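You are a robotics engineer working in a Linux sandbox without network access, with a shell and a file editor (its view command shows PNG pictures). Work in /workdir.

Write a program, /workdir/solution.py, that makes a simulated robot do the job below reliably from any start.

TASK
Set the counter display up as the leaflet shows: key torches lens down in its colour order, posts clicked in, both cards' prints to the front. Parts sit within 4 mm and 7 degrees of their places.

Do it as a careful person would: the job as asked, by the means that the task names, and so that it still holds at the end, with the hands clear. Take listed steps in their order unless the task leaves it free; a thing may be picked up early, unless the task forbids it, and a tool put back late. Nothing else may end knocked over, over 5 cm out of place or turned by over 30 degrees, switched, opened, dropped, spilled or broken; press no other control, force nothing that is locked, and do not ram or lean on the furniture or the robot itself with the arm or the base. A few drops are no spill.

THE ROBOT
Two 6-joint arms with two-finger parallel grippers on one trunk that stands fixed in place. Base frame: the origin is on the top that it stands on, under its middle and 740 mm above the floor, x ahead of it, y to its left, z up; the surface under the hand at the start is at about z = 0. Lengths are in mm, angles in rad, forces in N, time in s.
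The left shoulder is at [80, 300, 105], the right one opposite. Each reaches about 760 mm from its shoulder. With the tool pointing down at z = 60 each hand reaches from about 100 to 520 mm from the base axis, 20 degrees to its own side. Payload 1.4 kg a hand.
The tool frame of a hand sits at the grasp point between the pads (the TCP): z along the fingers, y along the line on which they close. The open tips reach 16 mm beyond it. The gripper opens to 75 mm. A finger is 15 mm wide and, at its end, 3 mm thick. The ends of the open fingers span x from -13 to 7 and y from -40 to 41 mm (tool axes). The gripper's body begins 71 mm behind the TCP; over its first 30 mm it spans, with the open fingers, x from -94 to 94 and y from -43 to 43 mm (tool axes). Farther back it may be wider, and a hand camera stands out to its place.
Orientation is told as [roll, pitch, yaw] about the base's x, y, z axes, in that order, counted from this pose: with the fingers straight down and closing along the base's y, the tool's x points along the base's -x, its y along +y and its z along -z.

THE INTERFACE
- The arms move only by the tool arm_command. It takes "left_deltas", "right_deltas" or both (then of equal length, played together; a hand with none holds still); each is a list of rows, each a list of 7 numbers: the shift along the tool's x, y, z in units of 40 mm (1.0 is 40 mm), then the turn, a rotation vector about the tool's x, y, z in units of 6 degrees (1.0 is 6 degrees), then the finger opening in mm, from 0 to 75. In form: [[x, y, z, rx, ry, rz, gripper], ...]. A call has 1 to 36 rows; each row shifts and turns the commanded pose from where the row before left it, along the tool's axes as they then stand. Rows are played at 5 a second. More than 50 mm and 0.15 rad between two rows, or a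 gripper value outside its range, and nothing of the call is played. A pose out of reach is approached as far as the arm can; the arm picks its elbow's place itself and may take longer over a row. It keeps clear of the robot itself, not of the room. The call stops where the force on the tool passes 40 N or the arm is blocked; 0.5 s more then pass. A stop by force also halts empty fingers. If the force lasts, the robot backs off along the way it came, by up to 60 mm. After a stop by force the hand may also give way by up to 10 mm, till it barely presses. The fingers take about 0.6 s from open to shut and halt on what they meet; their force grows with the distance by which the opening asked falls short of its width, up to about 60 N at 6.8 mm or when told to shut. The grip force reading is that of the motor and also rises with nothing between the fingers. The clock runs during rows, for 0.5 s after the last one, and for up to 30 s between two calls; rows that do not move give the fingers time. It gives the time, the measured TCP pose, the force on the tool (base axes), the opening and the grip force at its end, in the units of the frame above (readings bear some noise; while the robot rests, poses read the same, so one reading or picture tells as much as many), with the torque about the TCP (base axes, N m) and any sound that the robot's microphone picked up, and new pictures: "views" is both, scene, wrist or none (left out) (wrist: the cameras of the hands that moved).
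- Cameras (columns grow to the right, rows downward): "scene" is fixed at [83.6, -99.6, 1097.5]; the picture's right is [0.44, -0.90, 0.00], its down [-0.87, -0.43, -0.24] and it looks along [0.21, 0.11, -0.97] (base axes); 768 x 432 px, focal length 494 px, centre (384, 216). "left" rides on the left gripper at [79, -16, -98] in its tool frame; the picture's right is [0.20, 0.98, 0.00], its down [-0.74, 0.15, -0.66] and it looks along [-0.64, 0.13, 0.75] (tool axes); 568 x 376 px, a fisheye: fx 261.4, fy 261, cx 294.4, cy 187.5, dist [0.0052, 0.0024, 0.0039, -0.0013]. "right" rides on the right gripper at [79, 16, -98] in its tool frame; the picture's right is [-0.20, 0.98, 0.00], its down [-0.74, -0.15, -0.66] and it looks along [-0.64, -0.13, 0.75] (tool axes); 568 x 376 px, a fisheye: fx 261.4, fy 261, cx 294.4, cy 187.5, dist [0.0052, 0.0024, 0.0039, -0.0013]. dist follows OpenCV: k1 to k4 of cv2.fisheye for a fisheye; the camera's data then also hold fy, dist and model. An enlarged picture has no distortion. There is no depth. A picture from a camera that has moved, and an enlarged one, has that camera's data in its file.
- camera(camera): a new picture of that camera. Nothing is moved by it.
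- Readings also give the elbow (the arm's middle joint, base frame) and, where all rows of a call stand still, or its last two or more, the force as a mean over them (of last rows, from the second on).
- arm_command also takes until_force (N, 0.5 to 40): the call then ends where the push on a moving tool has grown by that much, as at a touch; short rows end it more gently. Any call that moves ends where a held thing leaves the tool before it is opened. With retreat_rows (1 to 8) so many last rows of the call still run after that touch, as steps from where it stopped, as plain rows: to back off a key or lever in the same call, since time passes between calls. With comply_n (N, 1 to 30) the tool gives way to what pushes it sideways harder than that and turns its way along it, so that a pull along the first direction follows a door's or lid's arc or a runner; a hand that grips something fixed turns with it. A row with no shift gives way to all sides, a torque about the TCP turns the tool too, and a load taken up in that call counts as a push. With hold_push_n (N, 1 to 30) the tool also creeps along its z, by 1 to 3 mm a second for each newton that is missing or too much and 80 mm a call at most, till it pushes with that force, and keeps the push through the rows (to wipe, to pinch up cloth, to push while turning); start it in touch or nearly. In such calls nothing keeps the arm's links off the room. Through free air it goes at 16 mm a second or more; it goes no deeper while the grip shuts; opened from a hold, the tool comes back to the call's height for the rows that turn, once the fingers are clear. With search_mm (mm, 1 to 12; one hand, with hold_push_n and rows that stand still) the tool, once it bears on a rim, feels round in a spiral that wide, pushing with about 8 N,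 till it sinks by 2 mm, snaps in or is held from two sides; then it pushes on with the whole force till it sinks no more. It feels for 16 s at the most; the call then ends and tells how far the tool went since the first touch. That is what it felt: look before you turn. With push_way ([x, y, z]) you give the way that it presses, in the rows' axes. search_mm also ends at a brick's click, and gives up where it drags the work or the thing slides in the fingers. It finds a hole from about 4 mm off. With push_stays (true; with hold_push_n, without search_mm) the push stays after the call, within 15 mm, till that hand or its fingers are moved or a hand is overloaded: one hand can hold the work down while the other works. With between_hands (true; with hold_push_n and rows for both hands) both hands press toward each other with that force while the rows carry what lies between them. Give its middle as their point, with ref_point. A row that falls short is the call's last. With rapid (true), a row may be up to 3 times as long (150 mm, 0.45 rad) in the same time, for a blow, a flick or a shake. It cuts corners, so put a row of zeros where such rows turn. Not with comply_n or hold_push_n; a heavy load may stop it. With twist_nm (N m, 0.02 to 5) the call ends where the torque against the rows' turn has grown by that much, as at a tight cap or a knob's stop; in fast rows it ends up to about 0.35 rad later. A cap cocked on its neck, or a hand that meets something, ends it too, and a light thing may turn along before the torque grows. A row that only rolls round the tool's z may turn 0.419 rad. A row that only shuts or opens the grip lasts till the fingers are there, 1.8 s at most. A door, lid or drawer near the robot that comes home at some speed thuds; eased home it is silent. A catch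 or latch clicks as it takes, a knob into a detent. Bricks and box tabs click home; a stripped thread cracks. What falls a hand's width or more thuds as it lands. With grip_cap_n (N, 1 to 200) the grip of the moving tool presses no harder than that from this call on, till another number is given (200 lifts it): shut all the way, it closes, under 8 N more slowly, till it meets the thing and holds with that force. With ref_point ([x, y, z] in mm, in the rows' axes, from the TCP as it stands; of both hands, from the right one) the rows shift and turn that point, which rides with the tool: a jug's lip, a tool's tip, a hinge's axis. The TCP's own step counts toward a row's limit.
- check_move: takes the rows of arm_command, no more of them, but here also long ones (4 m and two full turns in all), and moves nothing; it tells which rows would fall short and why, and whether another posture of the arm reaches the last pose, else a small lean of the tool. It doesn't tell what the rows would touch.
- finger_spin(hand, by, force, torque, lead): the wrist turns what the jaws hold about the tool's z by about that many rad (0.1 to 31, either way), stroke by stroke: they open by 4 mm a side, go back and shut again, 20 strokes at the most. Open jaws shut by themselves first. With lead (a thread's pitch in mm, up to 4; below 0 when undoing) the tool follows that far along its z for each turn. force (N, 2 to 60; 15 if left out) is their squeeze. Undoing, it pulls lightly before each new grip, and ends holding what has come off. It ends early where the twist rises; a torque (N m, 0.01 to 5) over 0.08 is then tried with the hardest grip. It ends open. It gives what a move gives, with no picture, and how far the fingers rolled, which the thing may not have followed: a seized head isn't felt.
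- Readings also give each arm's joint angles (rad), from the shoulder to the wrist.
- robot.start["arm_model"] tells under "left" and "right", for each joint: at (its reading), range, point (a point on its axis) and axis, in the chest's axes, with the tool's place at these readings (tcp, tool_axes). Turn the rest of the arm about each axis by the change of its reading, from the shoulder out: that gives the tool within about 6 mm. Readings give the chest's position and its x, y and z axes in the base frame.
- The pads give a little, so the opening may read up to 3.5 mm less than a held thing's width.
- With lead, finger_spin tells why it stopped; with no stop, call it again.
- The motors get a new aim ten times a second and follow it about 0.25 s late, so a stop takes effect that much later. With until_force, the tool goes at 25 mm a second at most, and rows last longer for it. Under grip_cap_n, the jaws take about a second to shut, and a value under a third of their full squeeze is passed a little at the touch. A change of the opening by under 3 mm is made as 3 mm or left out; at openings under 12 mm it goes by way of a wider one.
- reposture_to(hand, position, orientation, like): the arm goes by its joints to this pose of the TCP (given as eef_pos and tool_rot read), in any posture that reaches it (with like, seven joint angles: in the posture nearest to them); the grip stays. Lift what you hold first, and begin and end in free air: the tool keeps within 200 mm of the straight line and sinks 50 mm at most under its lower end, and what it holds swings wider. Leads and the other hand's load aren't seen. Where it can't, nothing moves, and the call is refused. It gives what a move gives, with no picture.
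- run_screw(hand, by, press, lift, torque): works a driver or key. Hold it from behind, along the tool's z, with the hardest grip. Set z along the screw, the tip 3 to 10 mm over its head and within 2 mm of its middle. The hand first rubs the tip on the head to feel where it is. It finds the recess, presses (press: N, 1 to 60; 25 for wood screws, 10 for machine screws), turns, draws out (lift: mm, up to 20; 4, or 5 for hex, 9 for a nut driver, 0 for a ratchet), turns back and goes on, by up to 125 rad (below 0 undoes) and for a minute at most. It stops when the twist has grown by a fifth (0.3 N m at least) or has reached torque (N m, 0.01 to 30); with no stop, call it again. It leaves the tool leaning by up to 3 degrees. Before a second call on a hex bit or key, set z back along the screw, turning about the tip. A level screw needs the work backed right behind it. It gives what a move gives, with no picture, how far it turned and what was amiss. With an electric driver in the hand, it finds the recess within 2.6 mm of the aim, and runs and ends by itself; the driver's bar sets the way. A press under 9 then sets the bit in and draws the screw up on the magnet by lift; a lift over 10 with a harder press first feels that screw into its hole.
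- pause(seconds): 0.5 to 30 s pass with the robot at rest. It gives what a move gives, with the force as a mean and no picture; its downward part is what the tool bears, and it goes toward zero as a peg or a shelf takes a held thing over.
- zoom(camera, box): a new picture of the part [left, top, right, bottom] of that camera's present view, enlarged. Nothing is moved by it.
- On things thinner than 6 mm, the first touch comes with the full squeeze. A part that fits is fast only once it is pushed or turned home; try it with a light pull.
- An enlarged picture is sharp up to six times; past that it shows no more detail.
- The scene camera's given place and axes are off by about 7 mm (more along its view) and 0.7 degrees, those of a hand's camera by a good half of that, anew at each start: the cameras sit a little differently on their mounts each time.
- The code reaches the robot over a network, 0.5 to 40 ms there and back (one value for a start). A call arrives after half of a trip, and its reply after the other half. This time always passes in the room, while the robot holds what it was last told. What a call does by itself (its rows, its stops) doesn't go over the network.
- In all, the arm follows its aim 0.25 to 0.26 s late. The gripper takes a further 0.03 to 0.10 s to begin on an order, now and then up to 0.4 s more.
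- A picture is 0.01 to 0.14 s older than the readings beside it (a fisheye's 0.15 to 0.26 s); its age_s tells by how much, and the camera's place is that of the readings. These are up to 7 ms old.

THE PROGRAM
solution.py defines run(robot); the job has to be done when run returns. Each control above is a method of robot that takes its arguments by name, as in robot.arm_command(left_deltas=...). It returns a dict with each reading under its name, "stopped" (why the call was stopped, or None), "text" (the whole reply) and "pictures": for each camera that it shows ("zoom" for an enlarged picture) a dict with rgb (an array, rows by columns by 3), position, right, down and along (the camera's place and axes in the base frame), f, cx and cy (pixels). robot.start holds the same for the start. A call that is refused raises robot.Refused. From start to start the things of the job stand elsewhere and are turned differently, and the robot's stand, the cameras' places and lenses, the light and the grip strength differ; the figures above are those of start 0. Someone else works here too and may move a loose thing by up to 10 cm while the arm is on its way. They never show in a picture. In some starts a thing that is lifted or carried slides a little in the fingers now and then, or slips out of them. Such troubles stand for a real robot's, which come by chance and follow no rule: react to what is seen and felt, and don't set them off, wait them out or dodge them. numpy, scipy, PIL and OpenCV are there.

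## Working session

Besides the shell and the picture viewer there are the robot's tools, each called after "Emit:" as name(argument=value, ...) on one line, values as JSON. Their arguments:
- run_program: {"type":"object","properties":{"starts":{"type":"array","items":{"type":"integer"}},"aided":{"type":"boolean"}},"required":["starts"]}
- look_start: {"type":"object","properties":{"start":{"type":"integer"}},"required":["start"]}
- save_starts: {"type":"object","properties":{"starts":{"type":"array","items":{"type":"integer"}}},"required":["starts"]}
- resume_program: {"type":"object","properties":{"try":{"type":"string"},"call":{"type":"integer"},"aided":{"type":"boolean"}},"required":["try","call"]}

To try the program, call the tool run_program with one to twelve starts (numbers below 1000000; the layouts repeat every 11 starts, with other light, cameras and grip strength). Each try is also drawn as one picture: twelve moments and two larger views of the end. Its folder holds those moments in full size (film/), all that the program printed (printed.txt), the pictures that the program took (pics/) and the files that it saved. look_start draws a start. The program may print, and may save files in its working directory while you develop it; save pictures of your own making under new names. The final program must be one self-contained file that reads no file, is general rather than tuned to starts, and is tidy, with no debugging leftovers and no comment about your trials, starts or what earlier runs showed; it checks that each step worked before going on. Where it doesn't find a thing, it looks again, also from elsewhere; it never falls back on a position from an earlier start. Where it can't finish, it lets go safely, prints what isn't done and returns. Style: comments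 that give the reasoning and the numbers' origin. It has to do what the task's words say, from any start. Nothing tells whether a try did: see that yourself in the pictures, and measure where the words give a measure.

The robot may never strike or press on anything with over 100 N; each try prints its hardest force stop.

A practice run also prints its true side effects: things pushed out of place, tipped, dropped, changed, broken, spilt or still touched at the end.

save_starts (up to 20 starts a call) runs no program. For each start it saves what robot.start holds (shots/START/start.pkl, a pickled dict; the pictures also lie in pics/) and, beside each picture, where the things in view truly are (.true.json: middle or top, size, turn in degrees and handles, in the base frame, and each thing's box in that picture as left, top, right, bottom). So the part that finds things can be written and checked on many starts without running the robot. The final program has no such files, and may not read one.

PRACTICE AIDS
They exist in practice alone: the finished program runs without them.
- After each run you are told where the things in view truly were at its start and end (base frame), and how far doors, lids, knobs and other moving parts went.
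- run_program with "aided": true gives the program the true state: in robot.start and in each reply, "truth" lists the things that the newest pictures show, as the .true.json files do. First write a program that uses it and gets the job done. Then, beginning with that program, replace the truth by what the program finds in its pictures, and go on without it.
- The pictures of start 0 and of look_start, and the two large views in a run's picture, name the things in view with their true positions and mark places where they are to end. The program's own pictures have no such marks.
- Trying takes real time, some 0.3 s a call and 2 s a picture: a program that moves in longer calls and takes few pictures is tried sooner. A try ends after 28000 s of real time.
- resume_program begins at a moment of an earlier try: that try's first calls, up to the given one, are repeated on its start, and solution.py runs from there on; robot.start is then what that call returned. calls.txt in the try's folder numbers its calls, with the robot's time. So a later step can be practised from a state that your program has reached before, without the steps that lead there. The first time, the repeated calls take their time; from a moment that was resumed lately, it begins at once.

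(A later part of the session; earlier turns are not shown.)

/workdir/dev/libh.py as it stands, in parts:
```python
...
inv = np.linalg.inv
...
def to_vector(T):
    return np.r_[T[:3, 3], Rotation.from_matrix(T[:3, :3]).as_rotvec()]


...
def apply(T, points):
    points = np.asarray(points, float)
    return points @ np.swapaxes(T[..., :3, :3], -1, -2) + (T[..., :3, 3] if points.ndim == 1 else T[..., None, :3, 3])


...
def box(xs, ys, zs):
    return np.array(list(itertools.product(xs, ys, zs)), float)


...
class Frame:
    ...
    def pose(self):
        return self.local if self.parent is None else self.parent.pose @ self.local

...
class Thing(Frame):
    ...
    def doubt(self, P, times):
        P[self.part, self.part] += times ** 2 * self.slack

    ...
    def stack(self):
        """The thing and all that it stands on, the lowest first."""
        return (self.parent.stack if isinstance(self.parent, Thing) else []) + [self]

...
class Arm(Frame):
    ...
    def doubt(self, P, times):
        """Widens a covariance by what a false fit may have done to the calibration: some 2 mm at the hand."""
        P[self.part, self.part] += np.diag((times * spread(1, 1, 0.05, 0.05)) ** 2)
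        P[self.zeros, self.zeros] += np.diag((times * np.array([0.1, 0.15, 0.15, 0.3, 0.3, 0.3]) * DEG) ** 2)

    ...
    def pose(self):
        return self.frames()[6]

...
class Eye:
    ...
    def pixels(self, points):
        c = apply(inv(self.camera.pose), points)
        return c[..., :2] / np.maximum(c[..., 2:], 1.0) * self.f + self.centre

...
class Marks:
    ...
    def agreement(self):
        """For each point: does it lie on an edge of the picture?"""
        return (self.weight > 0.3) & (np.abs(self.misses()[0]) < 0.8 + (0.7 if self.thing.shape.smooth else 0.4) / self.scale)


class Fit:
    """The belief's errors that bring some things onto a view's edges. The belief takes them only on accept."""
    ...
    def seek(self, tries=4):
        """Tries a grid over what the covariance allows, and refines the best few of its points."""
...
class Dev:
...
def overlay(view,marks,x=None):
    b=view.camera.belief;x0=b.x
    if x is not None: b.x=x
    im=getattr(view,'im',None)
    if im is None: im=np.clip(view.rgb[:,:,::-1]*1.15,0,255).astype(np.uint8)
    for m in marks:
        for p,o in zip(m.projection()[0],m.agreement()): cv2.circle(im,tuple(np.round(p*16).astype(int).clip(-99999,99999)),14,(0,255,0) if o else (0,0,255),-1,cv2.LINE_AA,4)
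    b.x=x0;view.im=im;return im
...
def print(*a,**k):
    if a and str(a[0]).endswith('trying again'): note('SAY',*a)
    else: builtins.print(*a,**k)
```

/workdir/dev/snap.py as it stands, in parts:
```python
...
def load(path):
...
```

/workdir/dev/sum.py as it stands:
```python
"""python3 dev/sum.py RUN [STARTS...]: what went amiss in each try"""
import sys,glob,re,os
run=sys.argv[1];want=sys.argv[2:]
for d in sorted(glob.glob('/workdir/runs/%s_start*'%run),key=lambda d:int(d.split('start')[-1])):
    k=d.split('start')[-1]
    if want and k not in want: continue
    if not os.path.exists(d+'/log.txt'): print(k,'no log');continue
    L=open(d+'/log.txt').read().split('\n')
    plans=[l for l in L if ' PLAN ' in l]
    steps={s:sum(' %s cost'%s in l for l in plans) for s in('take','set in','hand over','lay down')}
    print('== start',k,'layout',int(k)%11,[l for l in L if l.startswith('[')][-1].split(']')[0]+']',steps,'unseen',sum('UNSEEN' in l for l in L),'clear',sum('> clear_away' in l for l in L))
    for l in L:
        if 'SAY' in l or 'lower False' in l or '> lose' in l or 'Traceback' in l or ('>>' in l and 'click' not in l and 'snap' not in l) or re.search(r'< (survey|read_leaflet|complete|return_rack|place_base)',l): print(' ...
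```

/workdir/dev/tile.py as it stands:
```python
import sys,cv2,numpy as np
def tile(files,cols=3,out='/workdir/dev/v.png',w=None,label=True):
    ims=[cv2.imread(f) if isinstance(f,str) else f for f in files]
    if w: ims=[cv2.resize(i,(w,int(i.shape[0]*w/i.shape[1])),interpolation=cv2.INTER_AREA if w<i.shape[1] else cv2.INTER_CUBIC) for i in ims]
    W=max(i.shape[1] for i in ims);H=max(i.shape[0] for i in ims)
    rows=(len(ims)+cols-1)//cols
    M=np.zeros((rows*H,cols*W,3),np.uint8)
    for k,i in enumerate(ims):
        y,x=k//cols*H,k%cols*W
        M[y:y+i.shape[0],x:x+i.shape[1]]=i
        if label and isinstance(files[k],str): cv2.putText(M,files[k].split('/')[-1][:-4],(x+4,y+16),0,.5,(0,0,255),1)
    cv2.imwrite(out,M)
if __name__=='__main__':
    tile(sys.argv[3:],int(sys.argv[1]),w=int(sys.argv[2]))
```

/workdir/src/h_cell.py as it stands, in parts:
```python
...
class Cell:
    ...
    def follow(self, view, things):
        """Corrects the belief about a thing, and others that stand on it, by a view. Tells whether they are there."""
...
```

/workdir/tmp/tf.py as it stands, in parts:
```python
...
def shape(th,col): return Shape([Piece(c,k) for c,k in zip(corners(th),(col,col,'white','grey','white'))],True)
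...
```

```bash
cd /workdir && python3 dev/sum.py 030 | cut -c1-170 | awk '/== start/{n=0} {n++; if(n<16)print}'
```

```text
== start 42 layout 9 [311 c830 1725s] {'take': 16, 'set in': 17, 'hand over': 8, 'lay down': 0} unseen 5 clear 1
    [285 c781 1598s] SAY no free way for the right arm; trying again
== start 43 layout 10 [339 c837 1653s] {'take': 19, 'set in': 17, 'hand over': 9, 'lay down': 0} unseen 6 clear 0
    [76 c113 296s]   >> arm_command stopped in row 15 (right hand): the held thing left the tool; the commanded pose is now the measured one ['stopped in row 15 (right ha
    [76 c113 296s] SAY the low step has left the right hand; trying again
    [76 c113 296s] > lose low step
    [104 c188 407s]   >> arm_command stopped in row 4 (left hand): the held thing left the tool; the commanded pose is now the measured one ['stopped in row 4 (left hand)
    [104 c188 407s] SAY the green torch has left the left hand; trying again
    [104 c188 407s] > lose green torch
    [141 c288 563s]   >> arm_command stopped in row 11 (left hand): the held thing left the tool; the commanded pose is now the measured one ['stopped in row 11 (left han
    [141 c288 563s] SAY the red torch has left the left hand; trying again
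    [141 c288 563s] > lose red torch
== start 44 layout 0 [319 c840 1584s] {'take': 17, 'set in': 16, 'hand over': 8, 'lay down': 1} unseen 7 clear 0
== start 45 layout 1 [318 c840 1631s] {'take': 18, 'set in': 16, 'hand over': 8, 'lay down': 2} unseen 5 clear 0
== start 46 layout 2 [297 c834 1665s] {'take': 16, 'set in': 16, 'hand over': 9, 'lay down': 0} unseen 6 clear 0
== start 47 layout 3 [293 c785 1510s] {'take': 16, 'set in': 16, 'hand over': 8, 'lay down': 0} unseen 4 clear 0
    [49 c66 184s] > lose base
    [49 c66 184s] SAY the base is not where it was; trying again
== start 48 layout 4 [311 c862 1786s] {'take': 18, 'set in': 16, 'hand over': 8, 'lay down': 2} unseen 6 clear 1
== start 49 layout 5 [314 c852 1749s] {'take': 16, 'set in': 17, 'hand over': 8, 'lay down': 0} unseen 1 clear 1
    [245 c652 1175s] SAY no way to move the rack; trying again
    [245 c652 1186s] SAY no way to move the rack; trying again
    [286 c791 1651s] SAY no free way for the right arm; trying again
== start 50 layout 6 [269 c707 1415s] {'take': 14, 'set in': 13, 'hand over': 8, 'lay down': 0} unseen 12 clear 0
    [256 c680 1313s]   >> arm_command stopped in row 4 (right hand): the held thing left the tool; the commanded pose is now the measured one ['stopped in row 4 (right ha
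    [256 c680 1313s] SAY the header card has left the right hand; trying again
    [256 c680 1313s] > lose header card
    [266 c691 1333s] SAY no grasp brings the header card to its place; trying again
    [266 c691 1336s] SAY no grasp brings the header card to its place; trying again
    [266 c691 1338s] SAY no grasp brings the header card to its place; trying again
    [266 c691 1342s] SAY no grasp brings the header card to its place; trying again
    [266 c691 1349s] SAY no grasp brings the header card to its place; trying again
    [266 c691 1355s] SAY no grasp brings the header card to its place; trying again
    [266 c691 1362s] SAY no grasp brings the header card to its place; trying again
    [266 c691 1367s] SAY no grasp brings the header card to its place; trying again
    [266 c691 1372s] SAY no grasp brings the header card to its place; trying again
    [266 c691 1377s] SAY no grasp brings the header card to its place; trying again
== start 51 layout 7 [305 c818 1664s] {'take': 17, 'set in': 16, 'hand over': 9, 'lay down': 0} unseen 4 clear 0
    [129 c310 571s]   >> arm_command stopped in row 1 (left hand): the held thing left the tool; the commanded pose is now the measured one ['stopped in row 1 (left hand)
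    [129 c310 571s] SAY the yellow torch has left the left hand; trying again
    [129 c310 571s] > lose yellow torch
== start 52 layout 8 [866 c1543 2752s] {'take': 16, 'set in': 13, 'hand over': 8, 'lay down': 2} unseen 8 clear 0
    [205 c511 992s]   >> arm_command None ["left hand out of reach, approached as far as the arm can: row 4 (row 4: the arm would meet the robot's body; short by 8.0 mm a
    [205 c511 992s] SAY the left arm stopped short: out of reach; trying again
    [262 c683 1386s] < lower False
    [276 c722 1563s] > lose header card
    [276 c722 1563s] SAY not seen in its place: header card; trying again
    [335 c805 1712s] SAY not found: header card; trying again
    [390 c883 1810s] SAY not found: header card; trying again
    [445 c961 1911s] SAY not found: header card; trying again
    [506 c1044 2023s] SAY not found: header card; trying again
    [567 c1128 2153s] SAY not found: header card; trying again
    [629 c1213 2267s] SAY not found: header card; trying again
    [690 c1297 2384s] SAY not found: header card; trying again
    [748 c1377 2513s] SAY not found: header card; trying again
    [805 c1457 2629s] SAY not found: header card; trying again
```

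```bash
cd /workdir && echo ---50; awk -F'[][ ]' '$2>=250 && $2<=267' runs/030_start50/log.txt | cut -c1-210 | head -70; echo ---52; awk -F'[][ ]' '$2>=252 && $2<=277' runs/030_start52/log.txt | cut -c1-190 | head -150
```

```text
---50
[250 c656 1174s]   fit left base match 0.00 surprise 0 n 0 moved 0.0/0.0
[250 c656 1174s]   fit left base match 0.00 surprise 0 n 0 moved 0.0/0.0
[250 c656 1174s]   fit left base match 0.00 surprise 0 n 0 moved 0.0/0.0
[250 c656 1174s]   UNSEEN base
[250 c656 1174s]   fit left post match 0.00 surprise 0 n 0 moved 0.0/0.0
[250 c656 1174s]   fit left post match 0.00 surprise 0 n 0 moved 0.0/0.0
[250 c656 1174s]   fit left post match 0.00 surprise 0 n 0 moved 0.0/0.0
[250 c656 1174s]   UNSEEN post
[251 c657 1175s]   fit right base match 0.00 surprise 0 n 0 moved 0.0/0.0
[251 c657 1175s]   fit right base match 0.00 surprise 0 n 0 moved 0.0/0.0
[251 c657 1175s]   fit right base match 0.00 surprise 0 n 0 moved 0.0/0.0
[251 c657 1175s]   UNSEEN base
[251 c657 1175s]   fit right post match 0.95 surprise 0 n 358 moved 0.5/0.1
[251 c657 1175s] STATE 657
[251 c657 1175s] DONE post miss 0.0 0.1 vs truth [-197.7  -50.9   -0.5] yaw 0.7 tilt 0
[251 c657 1175s] > draw_rack_near
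[251 c657 1175s] > put_all_down
[251 c657 1200s] > move rack right
[251 c657 1200s] > park left
[251 c658 1204s] > grip right rack
[252 c660 1207s]   fit right rack++ match 0.85 surprise 4 n 964 moved 2.5/0.4
[252 c660 1208s]   fit right rack++ match 0.85 surprise 1 n 962 moved 2.4/0.4
[252 c661 1209s]     glide right (456 -618 52 | -180 24 167) miss [ 0.6  1.  -2.1] 0.1 F [5.5, -5.9, 1.4] open 42.4
[253 c662 1211s]   fit right rack match 0.79 surprise 1 n 252 moved 1.2/0.2
[253 c662 1212s]   fit right rack match 0.75 surprise 0 n 250 moved 1.3/0.2
[253 c662 1213s]   fit right rack match 0.77 surprise 0 n 252 moved 1.2/0.3
[253 c663 1214s]     glide right (457 -618 27 | -180 24 167) miss [-0.5 -0.6  1.6] 0.4 F [0.6, -0.8, 1.2] open 42.4
[253 c666 1225s]     glide right (381 -550 28 | 180 24 134) miss [ 1.3 -2.6  0.8] 1.0 F [4.2, -3.4, 0.4] open 25.0
[253 c667 1226s]     glide right (381 -550 26 | 180 24 134) miss [ 1.1 -2.9  2.3] 1.0 F [-0.3, -0.6, 1.9] open 25.0
[253 c667 1226s] > let_go right
[253 c668 1227s]     glide right (382 -553 28 | -180 25 135) miss [0.5 0.2 0.6] 0.2 F [2.5, -2.7, 1.7] open 25.0
[253 c670 1230s]     glide right (379 -550 78 | -180 25 135) miss [ 0.4 -0.6 -3.9] 0.4 F [0.4, 0.6, -1.6] open 33.9
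[254 c671 1233s]   fit right rack++ match 0.84 surprise 1 n 939 moved 1.6/0.2
[254 c671 1236s]   fit right rack++ match 0.84 surprise 1 n 944 moved 0.7/0.4
[254 c671 1236s] > put_all_down
[254 c671 1286s] PLAN header card right take cost 0.8 at (495 -523 6 | -0 -0 -135) (7 0 61 | 180 40 0)
[254 c671 1286s] > take right header card
[254 c671 1286s] > grip right header card
[255 c673 1297s]   fit right rack++ match 0.85 surprise 4 n 806 moved 2.0/0.4
[255 c673 1302s]   fit right rack++ match 0.86 surprise 1 n 813 moved 2.4/0.3
[255 c674 1303s]     glide right (478 -539 86 | 180 40 -135) miss [ 0.3 -0.2 -3.2] 0.5 F [4.0, -5.3, 1.3] open 16.9
[255 c675 1303s]     glide right (478 -539 86 | 180 40 -135) miss [ 0.  -0.9 -1.4] 0.3 F [0.7, -1.2, -0.8] open 16.9
[256 c676 1306s]   fit right rack+ match 0.82 surprise 1 n 580 moved 0.8/0.1
[256 c676 1309s]   fit right rack+ match 0.83 surprise 1 n 565 moved 1.9/0.1
[256 c676 1310s]   fit right header card match 0.93 surprise 0 n 316 moved 0.1/0.0
[256 c677 1311s]     glide right (490 -528 67 | -180 40 -135) miss [ 1.3 -0.4  0.6] 0.3 F [3.3, -4.2, 0.9] open 16.9
[256 c678 1311s]     glide right (490 -528 67 | -180 40 -135) miss [-0.4  0.  -0.6] 0.2 F [4.4, -4.1, 1.1] open 16.9
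[256 c680 1313s]   >> arm_command stopped in row 4 (right hand): the held thing left the tool; the commanded pose is now the measured one ['stopped in row 4 (right hand): the held thing left the tool; the comma
[256 c680 1313s] < take TROUBLE the header card has left the right hand
[256 c680 1313s] SAY the header card has left the right hand; trying again
[256 c680 1313s] > lose header card
[258 c683 1321s]   rec scene header card [ 615. -258.    2.] False  
[260 c685 1324s]   rec scene header card [ 623. -257.    2.] False  
[263 c688 1327s]   rec scene header card [ 615. -258.    2.] False  
[265 c690 1330s]   rec scene header card [ 622. -257.    2.] True match 0.72 colour 0.61 (617 -289 2 | 90 0 177)
[266 c691 1333s] SAY no grasp brings the header card to its place; trying again
[266 c691 1336s] SAY no grasp brings the header card to its place; trying again
[266 c691 1338s] SAY no grasp brings the header card to its place; trying again
[266 c691 1342s] SAY no grasp brings the header card to its place; trying again
[266 c691 1349s] SAY no grasp brings the header card to its place; trying again
[266 c691 1355s] SAY no grasp brings the header card to its place; trying again
[266 c691 1362s] SAY no grasp brings the header card to its place; trying again
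[266 c691 1367s] SAY no grasp brings the header card to its place; trying again
[266 c691 1372s] SAY no grasp brings the header card to its place; trying again
[266 c691 1377s] SAY no grasp brings the header card to its place; trying again
[266 c691 1377s] > return_rack
[266 c691 1377s] > put_all_down
[266 c691 1378s] > move rack right
[266 c691 1378s] > park left
[266 c692 1382s] > grip right rack
---52
[252 c649 1244s]   fit left base match 0.00 surprise 0 n 0 moved 0.0/0.0
[252 c649 1244s]   fit left base match 0.00 surprise 0 n 0 moved 0.0/0.0
[252 c649 1244s]   fit left base match 0.00 surprise 0 n 0 moved 0.0/0.0
[252 c649 1244s]   UNSEEN base
[252 c649 1244s]   fit left post match 0.93 surprise 1 n 252 moved 0.7/0.2
[253 c650 1245s]   fit right base match 0.92 surprise 1 n 164 moved 1.4/0.2
[253 c650 1246s]   fit right post match 0.90 surprise 0 n 299 moved 0.1/0.1
[253 c650 1246s] STATE 650
[253 c650 1246s] DONE post miss 0.0 0.1 vs truth [-142.2 -148.6   -0.5] yaw -0.5 tilt 0
[253 c650 1246s] > draw_rack_near
[253 c650 1246s] > put_all_down
[253 c650 1303s] PLAN header card right take cost 0.2 at (414 -402 6 | 0 -0 -114) (6 0 62 | 180 30 0)
[253 c650 1303s] > take right header card
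[253 c650 1303s] > grip right header card
[254 c652 1312s]   fit right rack++ match 0.94 surprise 2 n 867 moved 1.6/0.2
[254 c653 1313s]     glide right (410 -411 93 | -180 30 -114) miss [-0.1  2.3  0.2] 0.2 F [-1.0, -0.1, 0.9] open 17.1
[254 c654 1313s]     glide right (410 -411 93 | -180 30 -114) miss [-0.9  0.6 -0.4] 0.1 F [-5.1, 3.1, -1.2] open 17.1
[255 c655 1315s]   fit right rack+ match 0.88 surprise 0 n 805 moved 0.3/0.1
[255 c655 1315s]   fit right header card match 0.94 surprise 0 n 376 moved 0.1/0.0
[255 c656 1316s]     glide right (412 -407 68 | -180 30 -114) miss [-0.1 -0.4 -0. ] 0.2 F [0.1, -1.2, 1.2] open 17.1
[255 c658 1318s]     glide right (412 -408 95 | 180 30 -115) miss [-1.4 -0.8 -4. ] 0.6 F [0.7, 0.3, -0.9] open 2.3
[256 c659 1320s]   fit right header card match 0.90 surprise 2 n 364 moved 1.2/0.3
[256 c659 1320s] STATE 659
[256 c659 1320s] PLAN header card right set in cost 0.0 at (413 -401 30 | -1 -1 -114) 
[256 c659 1320s] > set_in right
[257 c661 1329s]   fit right base++++ match 0.88 surprise 3 n 1389 moved 1.2/0.3
[258 c662 1331s]   fit right header card match 0.97 surprise 2 n 359 moved 0.9/0.3
[258 c663 1332s]     glide right (377 -190 236 | 180 30 -133) miss [ 0.3  0.5 -1.1] 0.2 F [3.3, 0.0, 4.1] open 2.3
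[258 c663 1332s] > second_eye right
[258 c664 1334s] > lower right
[258 c665 1335s]     glide right (377 -190 232 | 180 30 -133) miss [-0.9  0.3 -0.2] 0.2 F [-3.0, -1.0, -2.9] open 2.3
[259 c666 1336s]   fit left base++ match 0.95 surprise 3 n 577 moved 2.4/0.3
[259 c666 1337s]   fit left header card match 0.55 surprise 7 n 340 moved 1.9/0.6
[259 c666 1339s]   fit left header card match 0.66 surprise 1 n 340 moved 2.4/0.6
[259 c666 1341s]   fit left header card match 0.79 surprise 6 n 322 moved 15.2/2.9
[260 c667 1345s]   fit right base++ match 0.39 surprise 1 n 684 moved 2.7/0.9
[260 c667 1348s]   fit right base++ match 0.82 surprise 5 n 533 moved 14.1/1.3
[260 c667 1352s]   fit right base++ match 0.83 surprise 1 n 637 moved 15.4/0.9
[260 c667 1353s]   fit right header card match 0.63 surprise 3 n 225 moved 4.3/0.4
[260 c667 1355s]   fit right header card match 0.82 surprise 4 n 434 moved 7.7/6.2
[260 c668 1358s]     glide right (385 -190 231 | 179 36 -131) miss [-0.4 -0.5  0.5] 0.3 F [-2.9, -0.5, -2.8] open 2.3
[260 c669 1358s]     glide right (385 -190 231 | 179 36 -131) miss [-0.6  0.9 -0.5] 0.3 F [-2.3, -0.2, -2.2] open 2.3
[260 c670 1359s]     glide right (385 -190 231 | 179 36 -131) miss [-0.4  0.5 -0.4] 0.2 F [-0.5, 0.0, -1.3] open 2.3
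[260 c671 1360s]     glide right (385 -190 231 | 179 36 -131) miss [-0.3  0.2 -0.1] 0.2 F [0.3, 0.9, 0.0] open 2.3
[261 c672 1362s]   fit left base++ match 0.97 surprise 7 n 599 moved 5.7/0.1
[261 c672 1363s]   fit left header card match 0.14 surprise 1 n 363 moved 2.3/0.2
[261 c672 1364s]   fit left header card match 0.48 surprise 8 n 255 moved 11.0/6.3
[261 c672 1365s]   fit left header card match 0.72 surprise 3 n 254 moved 10.6/6.4
[262 c673 1368s]   fit right base++ match 0.72 surprise 7 n 559 moved 10.7/1.5
[262 c673 1370s]   fit right base++ match 0.84 surprise 3 n 512 moved 11.6/1.0
[262 c673 1370s]   fit right header card match 0.32 surprise 2 n 253 moved 2.0/0.4
[262 c673 1372s]   fit right header card match 0.58 surprise 5 n 399 moved 8.7/3.0
[262 c673 1374s]   fit right header card match 0.68 surprise 5 n 305 moved 15.5/9.1
[262 c674 1376s]     glide right (374 -193 239 | 175 38 -134) miss [-1.3  0.9 -1. ] 0.4 F [-1.9, -0.4, -2.7] open 2.3
[262 c675 1377s]     glide right (374 -193 239 | 175 38 -134) miss [-0.9  0.7 -0.6] 0.2 F [2.2, -0.9, 1.3] open 2.3
[262 c676 1378s]     glide right (374 -193 239 | 175 38 -134) miss [-0.6 -0.  -0.2] 0.1 F [2.4, -0.2, 2.7] open 2.3
[262 c677 1378s]     glide right (374 -193 239 | 175 38 -134) miss [-0.3 -0.3 -0.2] 0.1 F [-0.6, -0.5, -1.0] open 2.3
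[262 c678 1379s]     glide right (374 -193 239 | 175 38 -134) miss [-0.3 -0.3 -0.1] 0.1 F [-1.0, 0.4, -0.1] open 2.3
[262 c679 1380s]     glide right (374 -193 231 | 175 38 -134) miss [-0.2 -0.5  0.2] 0.3 F [3.6, 1.2, 3.3] open 2.3
[262 c680 1380s]     glide right (374 -193 216 | 175 38 -134) miss [ 0.6 -0.4  0.7] 0.3 F [1.8, 0.3, 0.7] open 2.3
[262 c681 1382s]     glide right (374 -193 201 | 175 38 -134) miss [ 1.3 -0.4  1. ] 0.2 F [1.2, 0.1, 0.7] open 2.3
[262 c682 1383s]     glide right (374 -193 186 | 175 38 -134) miss [1.1 0.6 4.5] 0.5 F [-1.7, -0.4, -2.7] open 2.3
[262 c683 1386s]     glide right (374 -193 171 | 175 38 -134) miss [1.4 1.1 9.5] 1.1 F [0.4, -0.8, 2.5] open 2.3
[262 c683 1386s] < lower False
[262 c684 1389s]     glide right (376 -192 245 | 175 39 -134) miss [-0.  -0.4 -1.7] 0.2 F [-0.8, -0.2, -2.6] open 2.3
[262 c684 1389s] > lower right
[262 c685 1390s]     glide right (374 -193 243 | 175 38 -134) miss [ 0.8 -0.5  0.3] 0.2 F [-0.3, 0.3, 0.4] open 2.3
[263 c686 1392s]   fit left base++ match 0.98 surprise 1 n 591 moved 0.7/0.2
[263 c686 1392s]   fit left header card match 0.21 surprise 4 n 341 moved 3.6/0.9
[263 c686 1393s]   fit left header card match 0.26 surprise 7 n 364 moved 10.0/5.5
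[263 c686 1394s]   fit left header card match 0.74 surprise 5 n 292 moved 17.1/11.5
[264 c687 1397s]   fit right base++ match 0.69 surprise 2 n 495 moved 4.6/0.6
[264 c687 1400s]   fit right base++ match 0.54 surprise 6 n 499 moved 13.8/2.7
[264 c687 1404s]   fit right base++ match 0.62 surprise 1 n 509 moved 9.5/5.9
[264 c687 1404s]   fit right header card match 0.34 surprise 0 n 431 moved 0.6/0.1
[264 c687 1406s]   fit right header card match 0.55 surprise 2 n 381 moved 4.9/2.3
[264 c687 1408s]   fit right header card match 0.74 surprise 5 n 306 moved 17.8/10.3
[264 c688 1411s]     glide right (378 -190 240 | 175 37 -133) miss [-0.2 -0.2 -2.1] 0.7 F [-1.2, -0.8, -1.4] open 2.3
[264 c689 1412s]     glide right (378 -190 240 | 175 37 -133) miss [0.3 0.1 0.3] 0.5 F [0.7, 0.1, -0.1] open 2.3
[265 c690 1413s]   fit left base++ match 0.94 surprise 1 n 593 moved 0.5/0.1
[265 c690 1414s]   fit left header card match 0.27 surprise 1 n 374 moved 1.1/0.5
[265 c690 1415s]   fit left header card match 0.53 surprise 12 n 258 moved 14.8/8.6
[265 c690 1415s]   fit left header card match 0.78 surprise 3 n 323 moved 16.6/10.2
[266 c691 1418s]   fit right base++ match 0.70 surprise 2 n 669 moved 4.7/0.6
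[266 c691 1419s]   fit right base++ match 0.65 surprise 1 n 466 moved 5.6/1.7
[266 c691 1420s]   fit right base++ match 0.69 surprise 4 n 537 moved 16.5/1.0
[266 c691 1420s]   fit right header card match 0.44 surprise 13 n 399 moved 4.1/1.2
[266 c691 1421s]   fit right header card match 0.63 surprise 6 n 386 moved 8.3/2.4
[266 c691 1423s]   fit right header card match 0.72 surprise 4 n 308 moved 16.2/10.8
[266 c692 1425s]     glide right (378 -190 238 | 175 38 -133) miss [ 0.  -0.   0.7] 0.3 F [1.4, 0.4, 0.8] open 2.3
[266 c693 1426s]     glide right (378 -190 230 | 175 38 -133) miss [-1.   0.3 -0.5] 0.1 F [-0.9, -0.4, -0.9] open 2.3
[266 c694 1427s]     glide right (378 -190 215 | 175 38 -133) miss [-0.6  0.2  1.4] 0.1 F [2.8, 0.3, 1.9] open 2.3
[266 c695 1428s]     glide right (378 -190 200 | 175 38 -133) miss [-1.1  0.7  0.5] 0.1 F [1.3, -0.5, 1.3] open 2.3
[266 c696 1429s]     glide right (378 -190 185 | 175 38 -133) miss [0.2 0.4 0.9] 0.2 F [2.7, -0.4, 1.3] open 2.3
[266 c697 1431s]     glide right (378 -190 170 | 175 38 -133) miss [1.2 0.5 2.5] 0.4 F [1.2, 0.8, 0.7] open 2.3
[266 c698 1432s]     glide right (378 -190 164 | 175 38 -133) miss [ 0.9 -0.5  2. ] 0.3 F [-0.9, 0.0, -0.1] open 2.3
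[266 c698 1432s] < lower True
[266 c698 1432s] > let_go right
[266 c699 1433s]     glide right (379 -191 166 | 175 38 -133) miss [0.  0.3 0.1] 0.0 F [-0.4, 0.1, -1.0] open 2.3
[266 c701 1435s]     glide right (379 -190 217 | 175 38 -133) miss [-0.1 -0.2 -0. ] 0.2 F [-3.5, -0.2, -4.3] open 8.7
[267 c702 1437s]   fit left base++ match 0.86 surprise 0 n 530 moved 0.5/0.0
[267 c702 1438s]   fit left base++ match 0.87 surprise 1 n 532 moved 2.4/0.4
[267 c702 1438s]   fit left header card match 0.05 surprise 0 n 341 moved 0.4/0.1
[267 c702 1439s]   fit left header card match 0.06 surprise 0 n 342 moved 0.7/0.1
[267 c702 1440s]   fit left header card match 0.28 surprise 10 n 345 moved 21.3/5.6
[267 c702 1440s]   UNSEEN header card
[268 c703 1443s]   fit right base++ match 0.84 surprise 1 n 457 moved 0.7/0.4
[268 c703 1443s]   fit right base++ match 0.79 surprise 2 n 476 moved 1.1/0.5
[268 c703 1446s]   fit right base++ match 0.77 surprise 1 n 459 moved 1.4/0.6
[268 c703 1447s]   fit right header card match 0.31 surprise 1 n 356 moved 0.5/0.5
[268 c703 1447s]   fit right header card match 0.46 surprise 9 n 364 moved 3.4/3.5
[268 c703 1448s]   fit right header card match 0.67 surprise 7 n 402 moved 16.3/7.3
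[268 c703 1448s] STATE 703
[268 c703 1448s] PLAN header card right take cost 0.2 at (385 -186 111 | 2 5 -139) (6 0 62 | 180 30 0)
[268 c703 1448s] > take right header card
[268 c703 1448s] > grip right header card
[269 c705 1453s]   fit right base+++++ match 0.76 surprise 8 n 1684 moved 1.6/0.9
[269 c705 1460s]   fit right base+++++ match 0.76 surprise 4 n 1457 moved 1.3/0.8
[269 c705 1466s]   fit right base+++++ match 0.81 surprise 16 n 1618 moved 0.9/0.7
[269 c706 1469s]     glide right (369 -196 194 | -178 37 -138) miss [-0.5  1.1  1.8] 0.5 F [2.2, 0.9, 2.0] open 16.8
[270 c707 1471s]   fit right base+ match 0.32 surprise 1 n 603 moved 0.7/0.3
[270 c707 1474s]   fit right base+ match 0.39 surprise 1 n 665 moved 0.9/2.6
[270 c707 1477s]   fit right base+ match 0.54 surprise 3 n 417 moved 11.2/1.0
[270 c707 1477s]   UNSEEN base
[271 c708 1481s]   fit right base+++++ match 0.72 surprise 2 n 1552 moved 1.1/0.0
[271 c708 1489s]   fit right base+++++ match 0.73 surprise 3 n 1494 moved 0.8/0.1
[271 c708 1498s]   fit right base+++++ match 0.76 surprise 10 n 1451 moved 2.1/0.6
[271 c708 1499s]   fit right header card match 0.16 surprise 0 n 292 moved 0.1/0.1
[271 c708 1499s]   fit right header card match 0.23 surprise 4 n 248 moved 4.6/0.7
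[271 c708 1501s]   fit right header card match 0.63 surprise 9 n 311 moved 14.8/7.2
[271 c709 1503s]     glide right (374 -185 181 | -171 31 -138) miss [ 0.3 -0.8 -1.4] 0.6 F [-3.0, -1.8, -3.1] open 16.8
[271 c710 1504s]     glide right (374 -185 181 | -171 31 -138) miss [ 0.5  0.3 -0.9] 0.3 F [-0.5, -0.4, -0.5] open 16.8
[271 c713 1505s]     glide right (364 -192 228 | -171 31 -137) miss [-0.1  1.  -2.1] 0.3 F [-3.0, -0.9, -3.3] open 17.1
[271 c713 1505s] > look_over
[272 c715 1509s]   fit left header card match 0.07 surprise 0 n 298 moved 2.5/0.7
[272 c715 1510s]   fit left header card match 0.04 surprise 2 n 315 moved 6.7/4.8
[272 c715 1512s]   fit left header card match 0.09 surprise 3 n 251 moved 22.1/3.3
[272 c715 1512s]   UNSEEN header card
[272 c715 1513s] > park left
[273 c718 1520s]   fit right base+++++ match 0.52 surprise 7 n 1743 moved 10.5/1.4
[273 c718 1525s]   fit right base+++++ match 0.74 surprise 6 n 1728 moved 13.6/1.2
[273 c718 1528s]   fit right base+++++ match 0.74 surprise 3 n 1702 moved 13.7/1.2
[274 c719 1531s]   fit right header card match 0.03 surprise 0 n 346 moved 0.2/0.1
[274 c719 1531s]   fit right header card match 0.03 surprise 3 n 345 moved 5.5/0.4
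[274 c719 1531s]   fit right header card match 0.06 surprise 6 n 348 moved 22.2/2.8
[274 c719 1531s]   UNSEEN header card
[275 c721 1540s]   fit right base+++++ match 0.66 surprise 3 n 1057 moved 2.2/0.2
[275 c721 1550s]   fit right base+++++ match 0.65 surprise 3 n 1003 moved 2.1/0.2
[275 c721 1558s]   fit right base+++++ match 0.66 surprise 8 n 1027 moved 3.2/1.0
[276 c722 1561s]   fit right header card match 0.22 surprise 0 n 262 moved 0.4/0.1
```

```bash
cd /workdir && python3 dev/tile.py 3 520 runs/030_start52/look/{257,258,259,260,261,262}.jpg
```

```text
(no output)
```

View /workdir/dev/v.png

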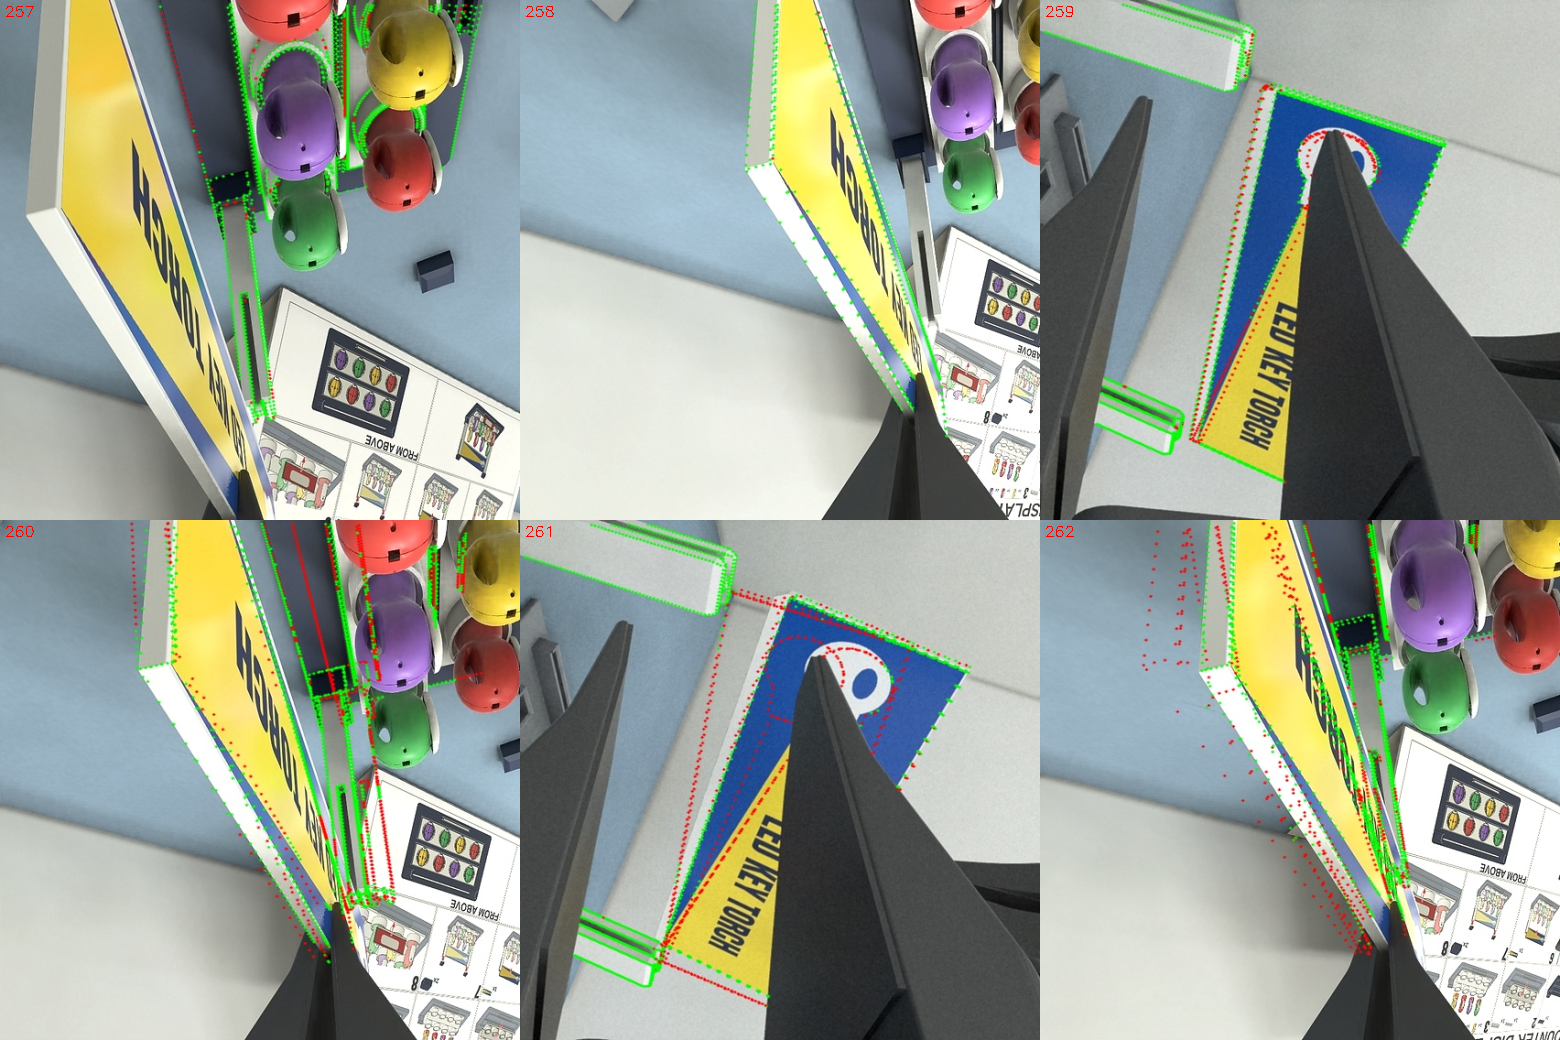

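```bash
cd /workdir && cat > tmp/k3.py <<'EOF'
import sys;sys.path.insert(0,'/workdir/dev')
from snap import *
import os;os.chdir('/workdir/tmp')
Dev.quiet=True
c,v=load('/workdir/runs/030_start52/snap/259.pkl')
N={t.name:t for t in c.things};posts=[t for t in c.things if t.name=='post']
print(c.follow(v,[N['base']]+posts))
t=N['header card'];ims=[]
for slack in (0,1,3):
    P=c.belief.P.copy()
    for fr in (c.right,t): fr.doubt(P,slack)
    f=Fit(v,[t],P).seek(4);v.im=None
    im=overlay(v,f.marks,f.x);ims.append(im)
    b=inv(v.camera.pose)@t.pose;l0=t.local;x0=c.belief.x;c.belief.x=f.x;a=inv(v.camera.pose)@t.pose;l1=t.local
    hits=np.concatenate([m.agreement() for m in f.marks]);c.belief.x=x0
    print(slack,f.match,f.surprise,hits.mean(),'in cam',(a[:3,3]-b[:3,3]).round(1),'in card',(to_vector(inv(b)@a)*[1,1,1,57,57,57]).round(1),'hand',(to_vector(inv(l0)@l1)*[1,1,1,57,57,57]).round(1))
from tile import tile
tile(ims,3,w=640)
print(v.size,v.f)
EOF
python3 tmp/k3.py
```

```text
True
0 0.5538344199778231 6.848738820109848 0.638235294117647 in cam [1.7 0.7 0.5] in card [0.6 0.6 1.7 0.3 0.3 0.4] hand [0.4 0.1 1.2 0.1 0.3 0. ]
1 0.6550860658052587 0.8920401126006993 0.6970588235294117 in cam [2.  0.9 1.1] in card [1.  1.2 1.9 0.1 0.5 0.2] hand [ 0.8 -0.   1.5 -0.1  0.5  0.2]
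3 0.7933875071695297 5.707690175205034 0.7950310559006211 in cam [ 6.   2.3 13.8] in card [ 9.1 11.7  3.5  0.9 -0.2 -2.8] hand [ 7.5  1.   2.6 -0.2 -0.2 -2.2]
[568 568] 763.7
```

View /workdir/dev/v.png

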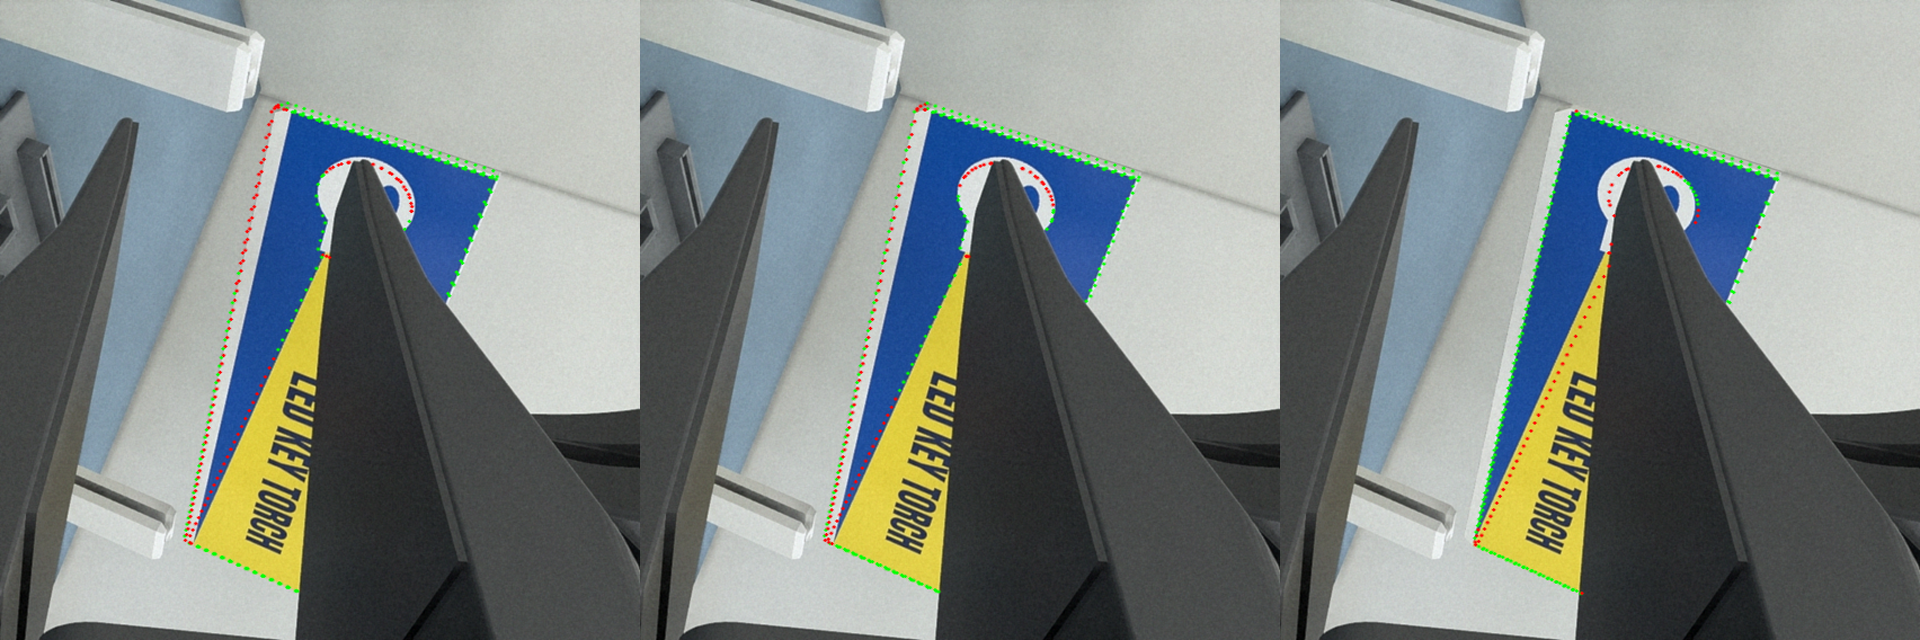

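```bash
cd /workdir && for s in 42 43 44 45 46 47 48 49 51; do echo -n "$s: "; awk '/PLAN header card .* set in/{f=1} /> let_go/{f=0} f&&/fit .* header card/{print $1,$5,$9,$15}' runs/030_start$s/log.txt | tr -d '[' | tr '\n' ';'; echo; done; for s in 42 43 44 45 46 47 48 49 51; do echo -n "$s: "; awk '/PLAN price card .* set in/{f=1} /> let_go/{f=0} f&&/fit .* price card/{print $1,$5,$9,$15}' runs/030_start$s/log.txt | tr -d '[' | tr '\n' ';'; echo; done
```

```text
42: 255 left 0.73 0.5/0.2;255 left 0.84 1.2/1.1;256 right 0.79 0.6/0.3;256 right 0.78 0.7/0.4;256 right 0.77 2.2/0.4;257 left 0.78 0.1/0.1;257 left 0.79 1.1/0.5;257 left 0.75 3.1/1.1;258 right 0.75 0.2/0.1;258 right 0.77 0.4/0.4;258 right 0.67 11.5/2.0;259 left 0.79 0.2/0.1;259 left 0.79 0.7/0.4;259 left 0.80 0.8/0.4;
43: 281 right 0.90 0.8/0.1;282 left 0.68 1.7/0.2;282 left 0.70 1.1/0.9;282 left 0.70 3.8/2.7;283 right 0.88 0.6/0.1;284 left 0.74 0.3/0.1;284 left 0.73 0.7/0.6;284 left 0.74 3.4/1.9;285 right 0.90 0.2/0.0;
44: 264 right 0.88 0.6/0.2;265 left 0.62 0.9/0.3;265 left 0.68 1.4/1.6;265 left 0.70 2.2/3.0;266 right 0.83 0.3/0.1;266 right 0.81 1.3/0.8;267 left 0.73 0.3/0.0;267 left 0.73 0.2/0.9;267 left 0.73 0.4/1.9;268 right 0.81 0.5/0.1;268 right 0.81 1.8/0.5;
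45: 255 right 0.97 0.7/0.1;256 left 0.68 5.4/0.7;256 left 0.68 5.4/0.9;256 left 0.65 5.5/1.7;257 right 0.96 0.4/0.1;258 left 0.82 0.6/0.1;258 left 0.80 0.9/0.5;259 right 0.96 0.2/0.0;
46: 239 right 0.93 0.3/0.1;240 left 0.64 0.7/0.1;240 left 0.71 2.4/0.6;240 left 0.69 2.4/0.8;241 right 0.87 0.5/0.0;242 left 0.64 0.4/0.0;242 left 0.71 1.9/0.7;242 left 0.71 2.4/0.7;243 right 0.90 0.3/0.1;
47: 237 right 0.92 0.7/0.2;238 left 0.81 1.7/0.1;238 left 0.83 2.1/0.8;239 right 0.91 0.3/0.1;240 left 0.79 0.4/0.0;240 left 0.79 0.6/0.7;240 left 0.76 3.3/2.3;241 right 0.87 0.1/0.0;
48: 246 right 0.95 0.2/0.1;247 left 0.20 0.5/0.1;247 left 0.21 1.2/0.5;247 left 0.18 5.9/4.6;248 right 0.93 0.2/0.0;249 left 0.18 0.6/0.1;249 left 0.28 2.4/0.4;249 left 0.32 5.8/4.5;250 right 0.93 0.2/0.0;
49: 256 right 0.95 0.5/0.1;257 left 0.67 1.5/0.6;257 left 0.70 1.5/0.8;257 left 0.67 2.3/0.9;258 right 0.94 0.4/0.1;259 left 0.61 0.4/0.1;259 left 0.68 1.3/0.4;259 left 0.69 1.6/0.6;260 right 0.94 0.4/0.0;
51: 246 right 0.94 1.3/0.1;247 left 0.74 2.3/0.2;247 left 0.73 2.3/0.2;247 left 0.73 2.4/0.4;248 right 0.45 0.5/0.1;248 right 0.94 2.1/0.1;249 left 0.76 0.7/0.2;249 left 0.76 0.9/0.3;249 left 0.76 1.0/0.4;250 right 0.95 0.4/0.1;
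42: 287 right 0.84 1.4/0.2;287 right 0.89 1.8/1.1;288 left 0.75 2.9/0.5;288 left 0.82 4.1/1.0;289 right 0.80 0.8/0.1;289 right 0.91 0.9/1.2;290 left 0.81 0.6/0.2;290 left 0.82 1.4/0.6;291 right 0.83 0.8/0.0;291 right 0.92 1.1/1.2;
43: 313 right 0.97 0.5/0.1;314 left 0.86 0.7/0.1;314 left 0.89 0.9/0.7;315 right 0.96 0.4/0.1;316 left 0.79 0.3/0.0;316 left 0.81 0.3/0.3;317 right 0.97 0.1/0.0;
44: 296 right 0.96 0.2/0.1;297 left 0.95 0.8/0.3;298 right 0.96 0.7/0.1;299 left 0.92 0.4/0.2;300 right 0.96 0.1/0.0;
45: 292 right 0.95 0.3/0.1;293 left 0.90 0.8/0.2;294 right 0.97 0.4/0.1;295 left 0.89 0.2/0.0;296 right 0.96 0.2/0.0;
46: 271 right 0.96 0.3/0.1;272 left 0.77 1.2/0.1;272 left 0.88 1.7/1.6;273 right 0.83 0.4/0.5;273 right 0.97 2.0/2.0;274 left 0.81 1.9/1.1;274 left 0.85 4.5/2.1;275 right 0.78 1.2/1.5;275 right 0.97 2.9/1.8;
47: 270 right 0.97 0.2/0.0;271 left 0.84 0.8/0.4;271 left 0.85 1.8/1.0;272 right 0.97 0.4/0.1;273 left 0.81 1.1/0.4;273 left 0.83 6.1/0.6;274 right 0.97 0.2/0.0;
48: 284 right 0.96 0.5/0.1;285 left 0.91 0.6/0.2;286 right 0.47 0.1/0.0;286 right 0.97 1.2/0.4;287 left 0.70 0.6/0.2;287 left 0.84 0.9/1.1;288 right 0.48 0.2/0.1;288 right 0.98 1.5/0.9;
49: 288 right 0.93 0.3/0.1;289 left 0.77 2.1/0.5;289 left 0.71 2.3/1.2;289 left 0.73 10.8/13.4;290 right 0.94 0.3/0.1;291 left 0.72 0.4/0.1;291 left 0.69 0.6/0.6;291 left 0.81 11.0/13.8;292 right 0.92 0.2/0.0;
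51: 278 right 0.87 0.2/0.1;279 left 0.92 0.6/0.2;280 right 0.93 0.4/0.1;281 left 0.82 0.2/0.0;281 left 0.84 1.2/0.8;282 right 0.92 0.3/0.1;
```

```bash
cd /workdir && cat > tmp/k4.py <<'EOF'
import sys;sys.path.insert(0,'/workdir/dev')
from snap import *
import os;os.chdir('/workdir/tmp')
Dev.quiet=True
name=sys.argv[1];S=float(sys.argv[2]);ims=[]
for a in sys.argv[3:]:
    s,n=a.split(':')
    c,v=load('/workdir/runs/030_start%s/snap/%s.pkl'%(s,n))
    t=[t for t in c.things if t.name==name][0];c.follow(v,[t])
    hx,_,h=t.shape.box[-1]
    x,z=np.meshgrid(np.arange(-hx-5,hx+5,1/S),np.arange(h+5,-5,-1/S))
    uv=v.pixels(apply(t.pose,np.stack([x,x*0-1.5,z],-1))).astype(np.float32)
    im=cv2.remap(v.rgb[:,:,::-1].copy(),uv[...,0],uv[...,1],cv2.INTER_CUBIC)
    for p in t.shape.pieces:
        pts=getattr(p,'corners')[:,[0,2]];hull=cv2.convexHull(np.int32(((pts-(-hx-5,h+5))*(S,-S))*16))
        cv2.polylines(im,[hull],True,(0,0,255) if name[0]=='h' else (0,160,0),1,cv2.LINE_AA,4)
    print(a,apply(inv(t.pose),v.camera.pose[:3,3]).round())
    ims.append(im)
cv2.imwrite('/workdir/dev/v.png',np.vstack(ims) if name[0]=='h' else np.vstack([np.hstack(ims[k:k+2]) for k in range(0,len(ims),2)]))
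EOF
python3 tmp/k4.py "header card" 6 43:284 45:258 46:242 47:240
```

```text
43:284 [-177.  275.  -62.]
45:258 [ 43. 260.  12.]
46:242 [  2. 295. -26.]
47:240 [-58. 202. -37.]
```

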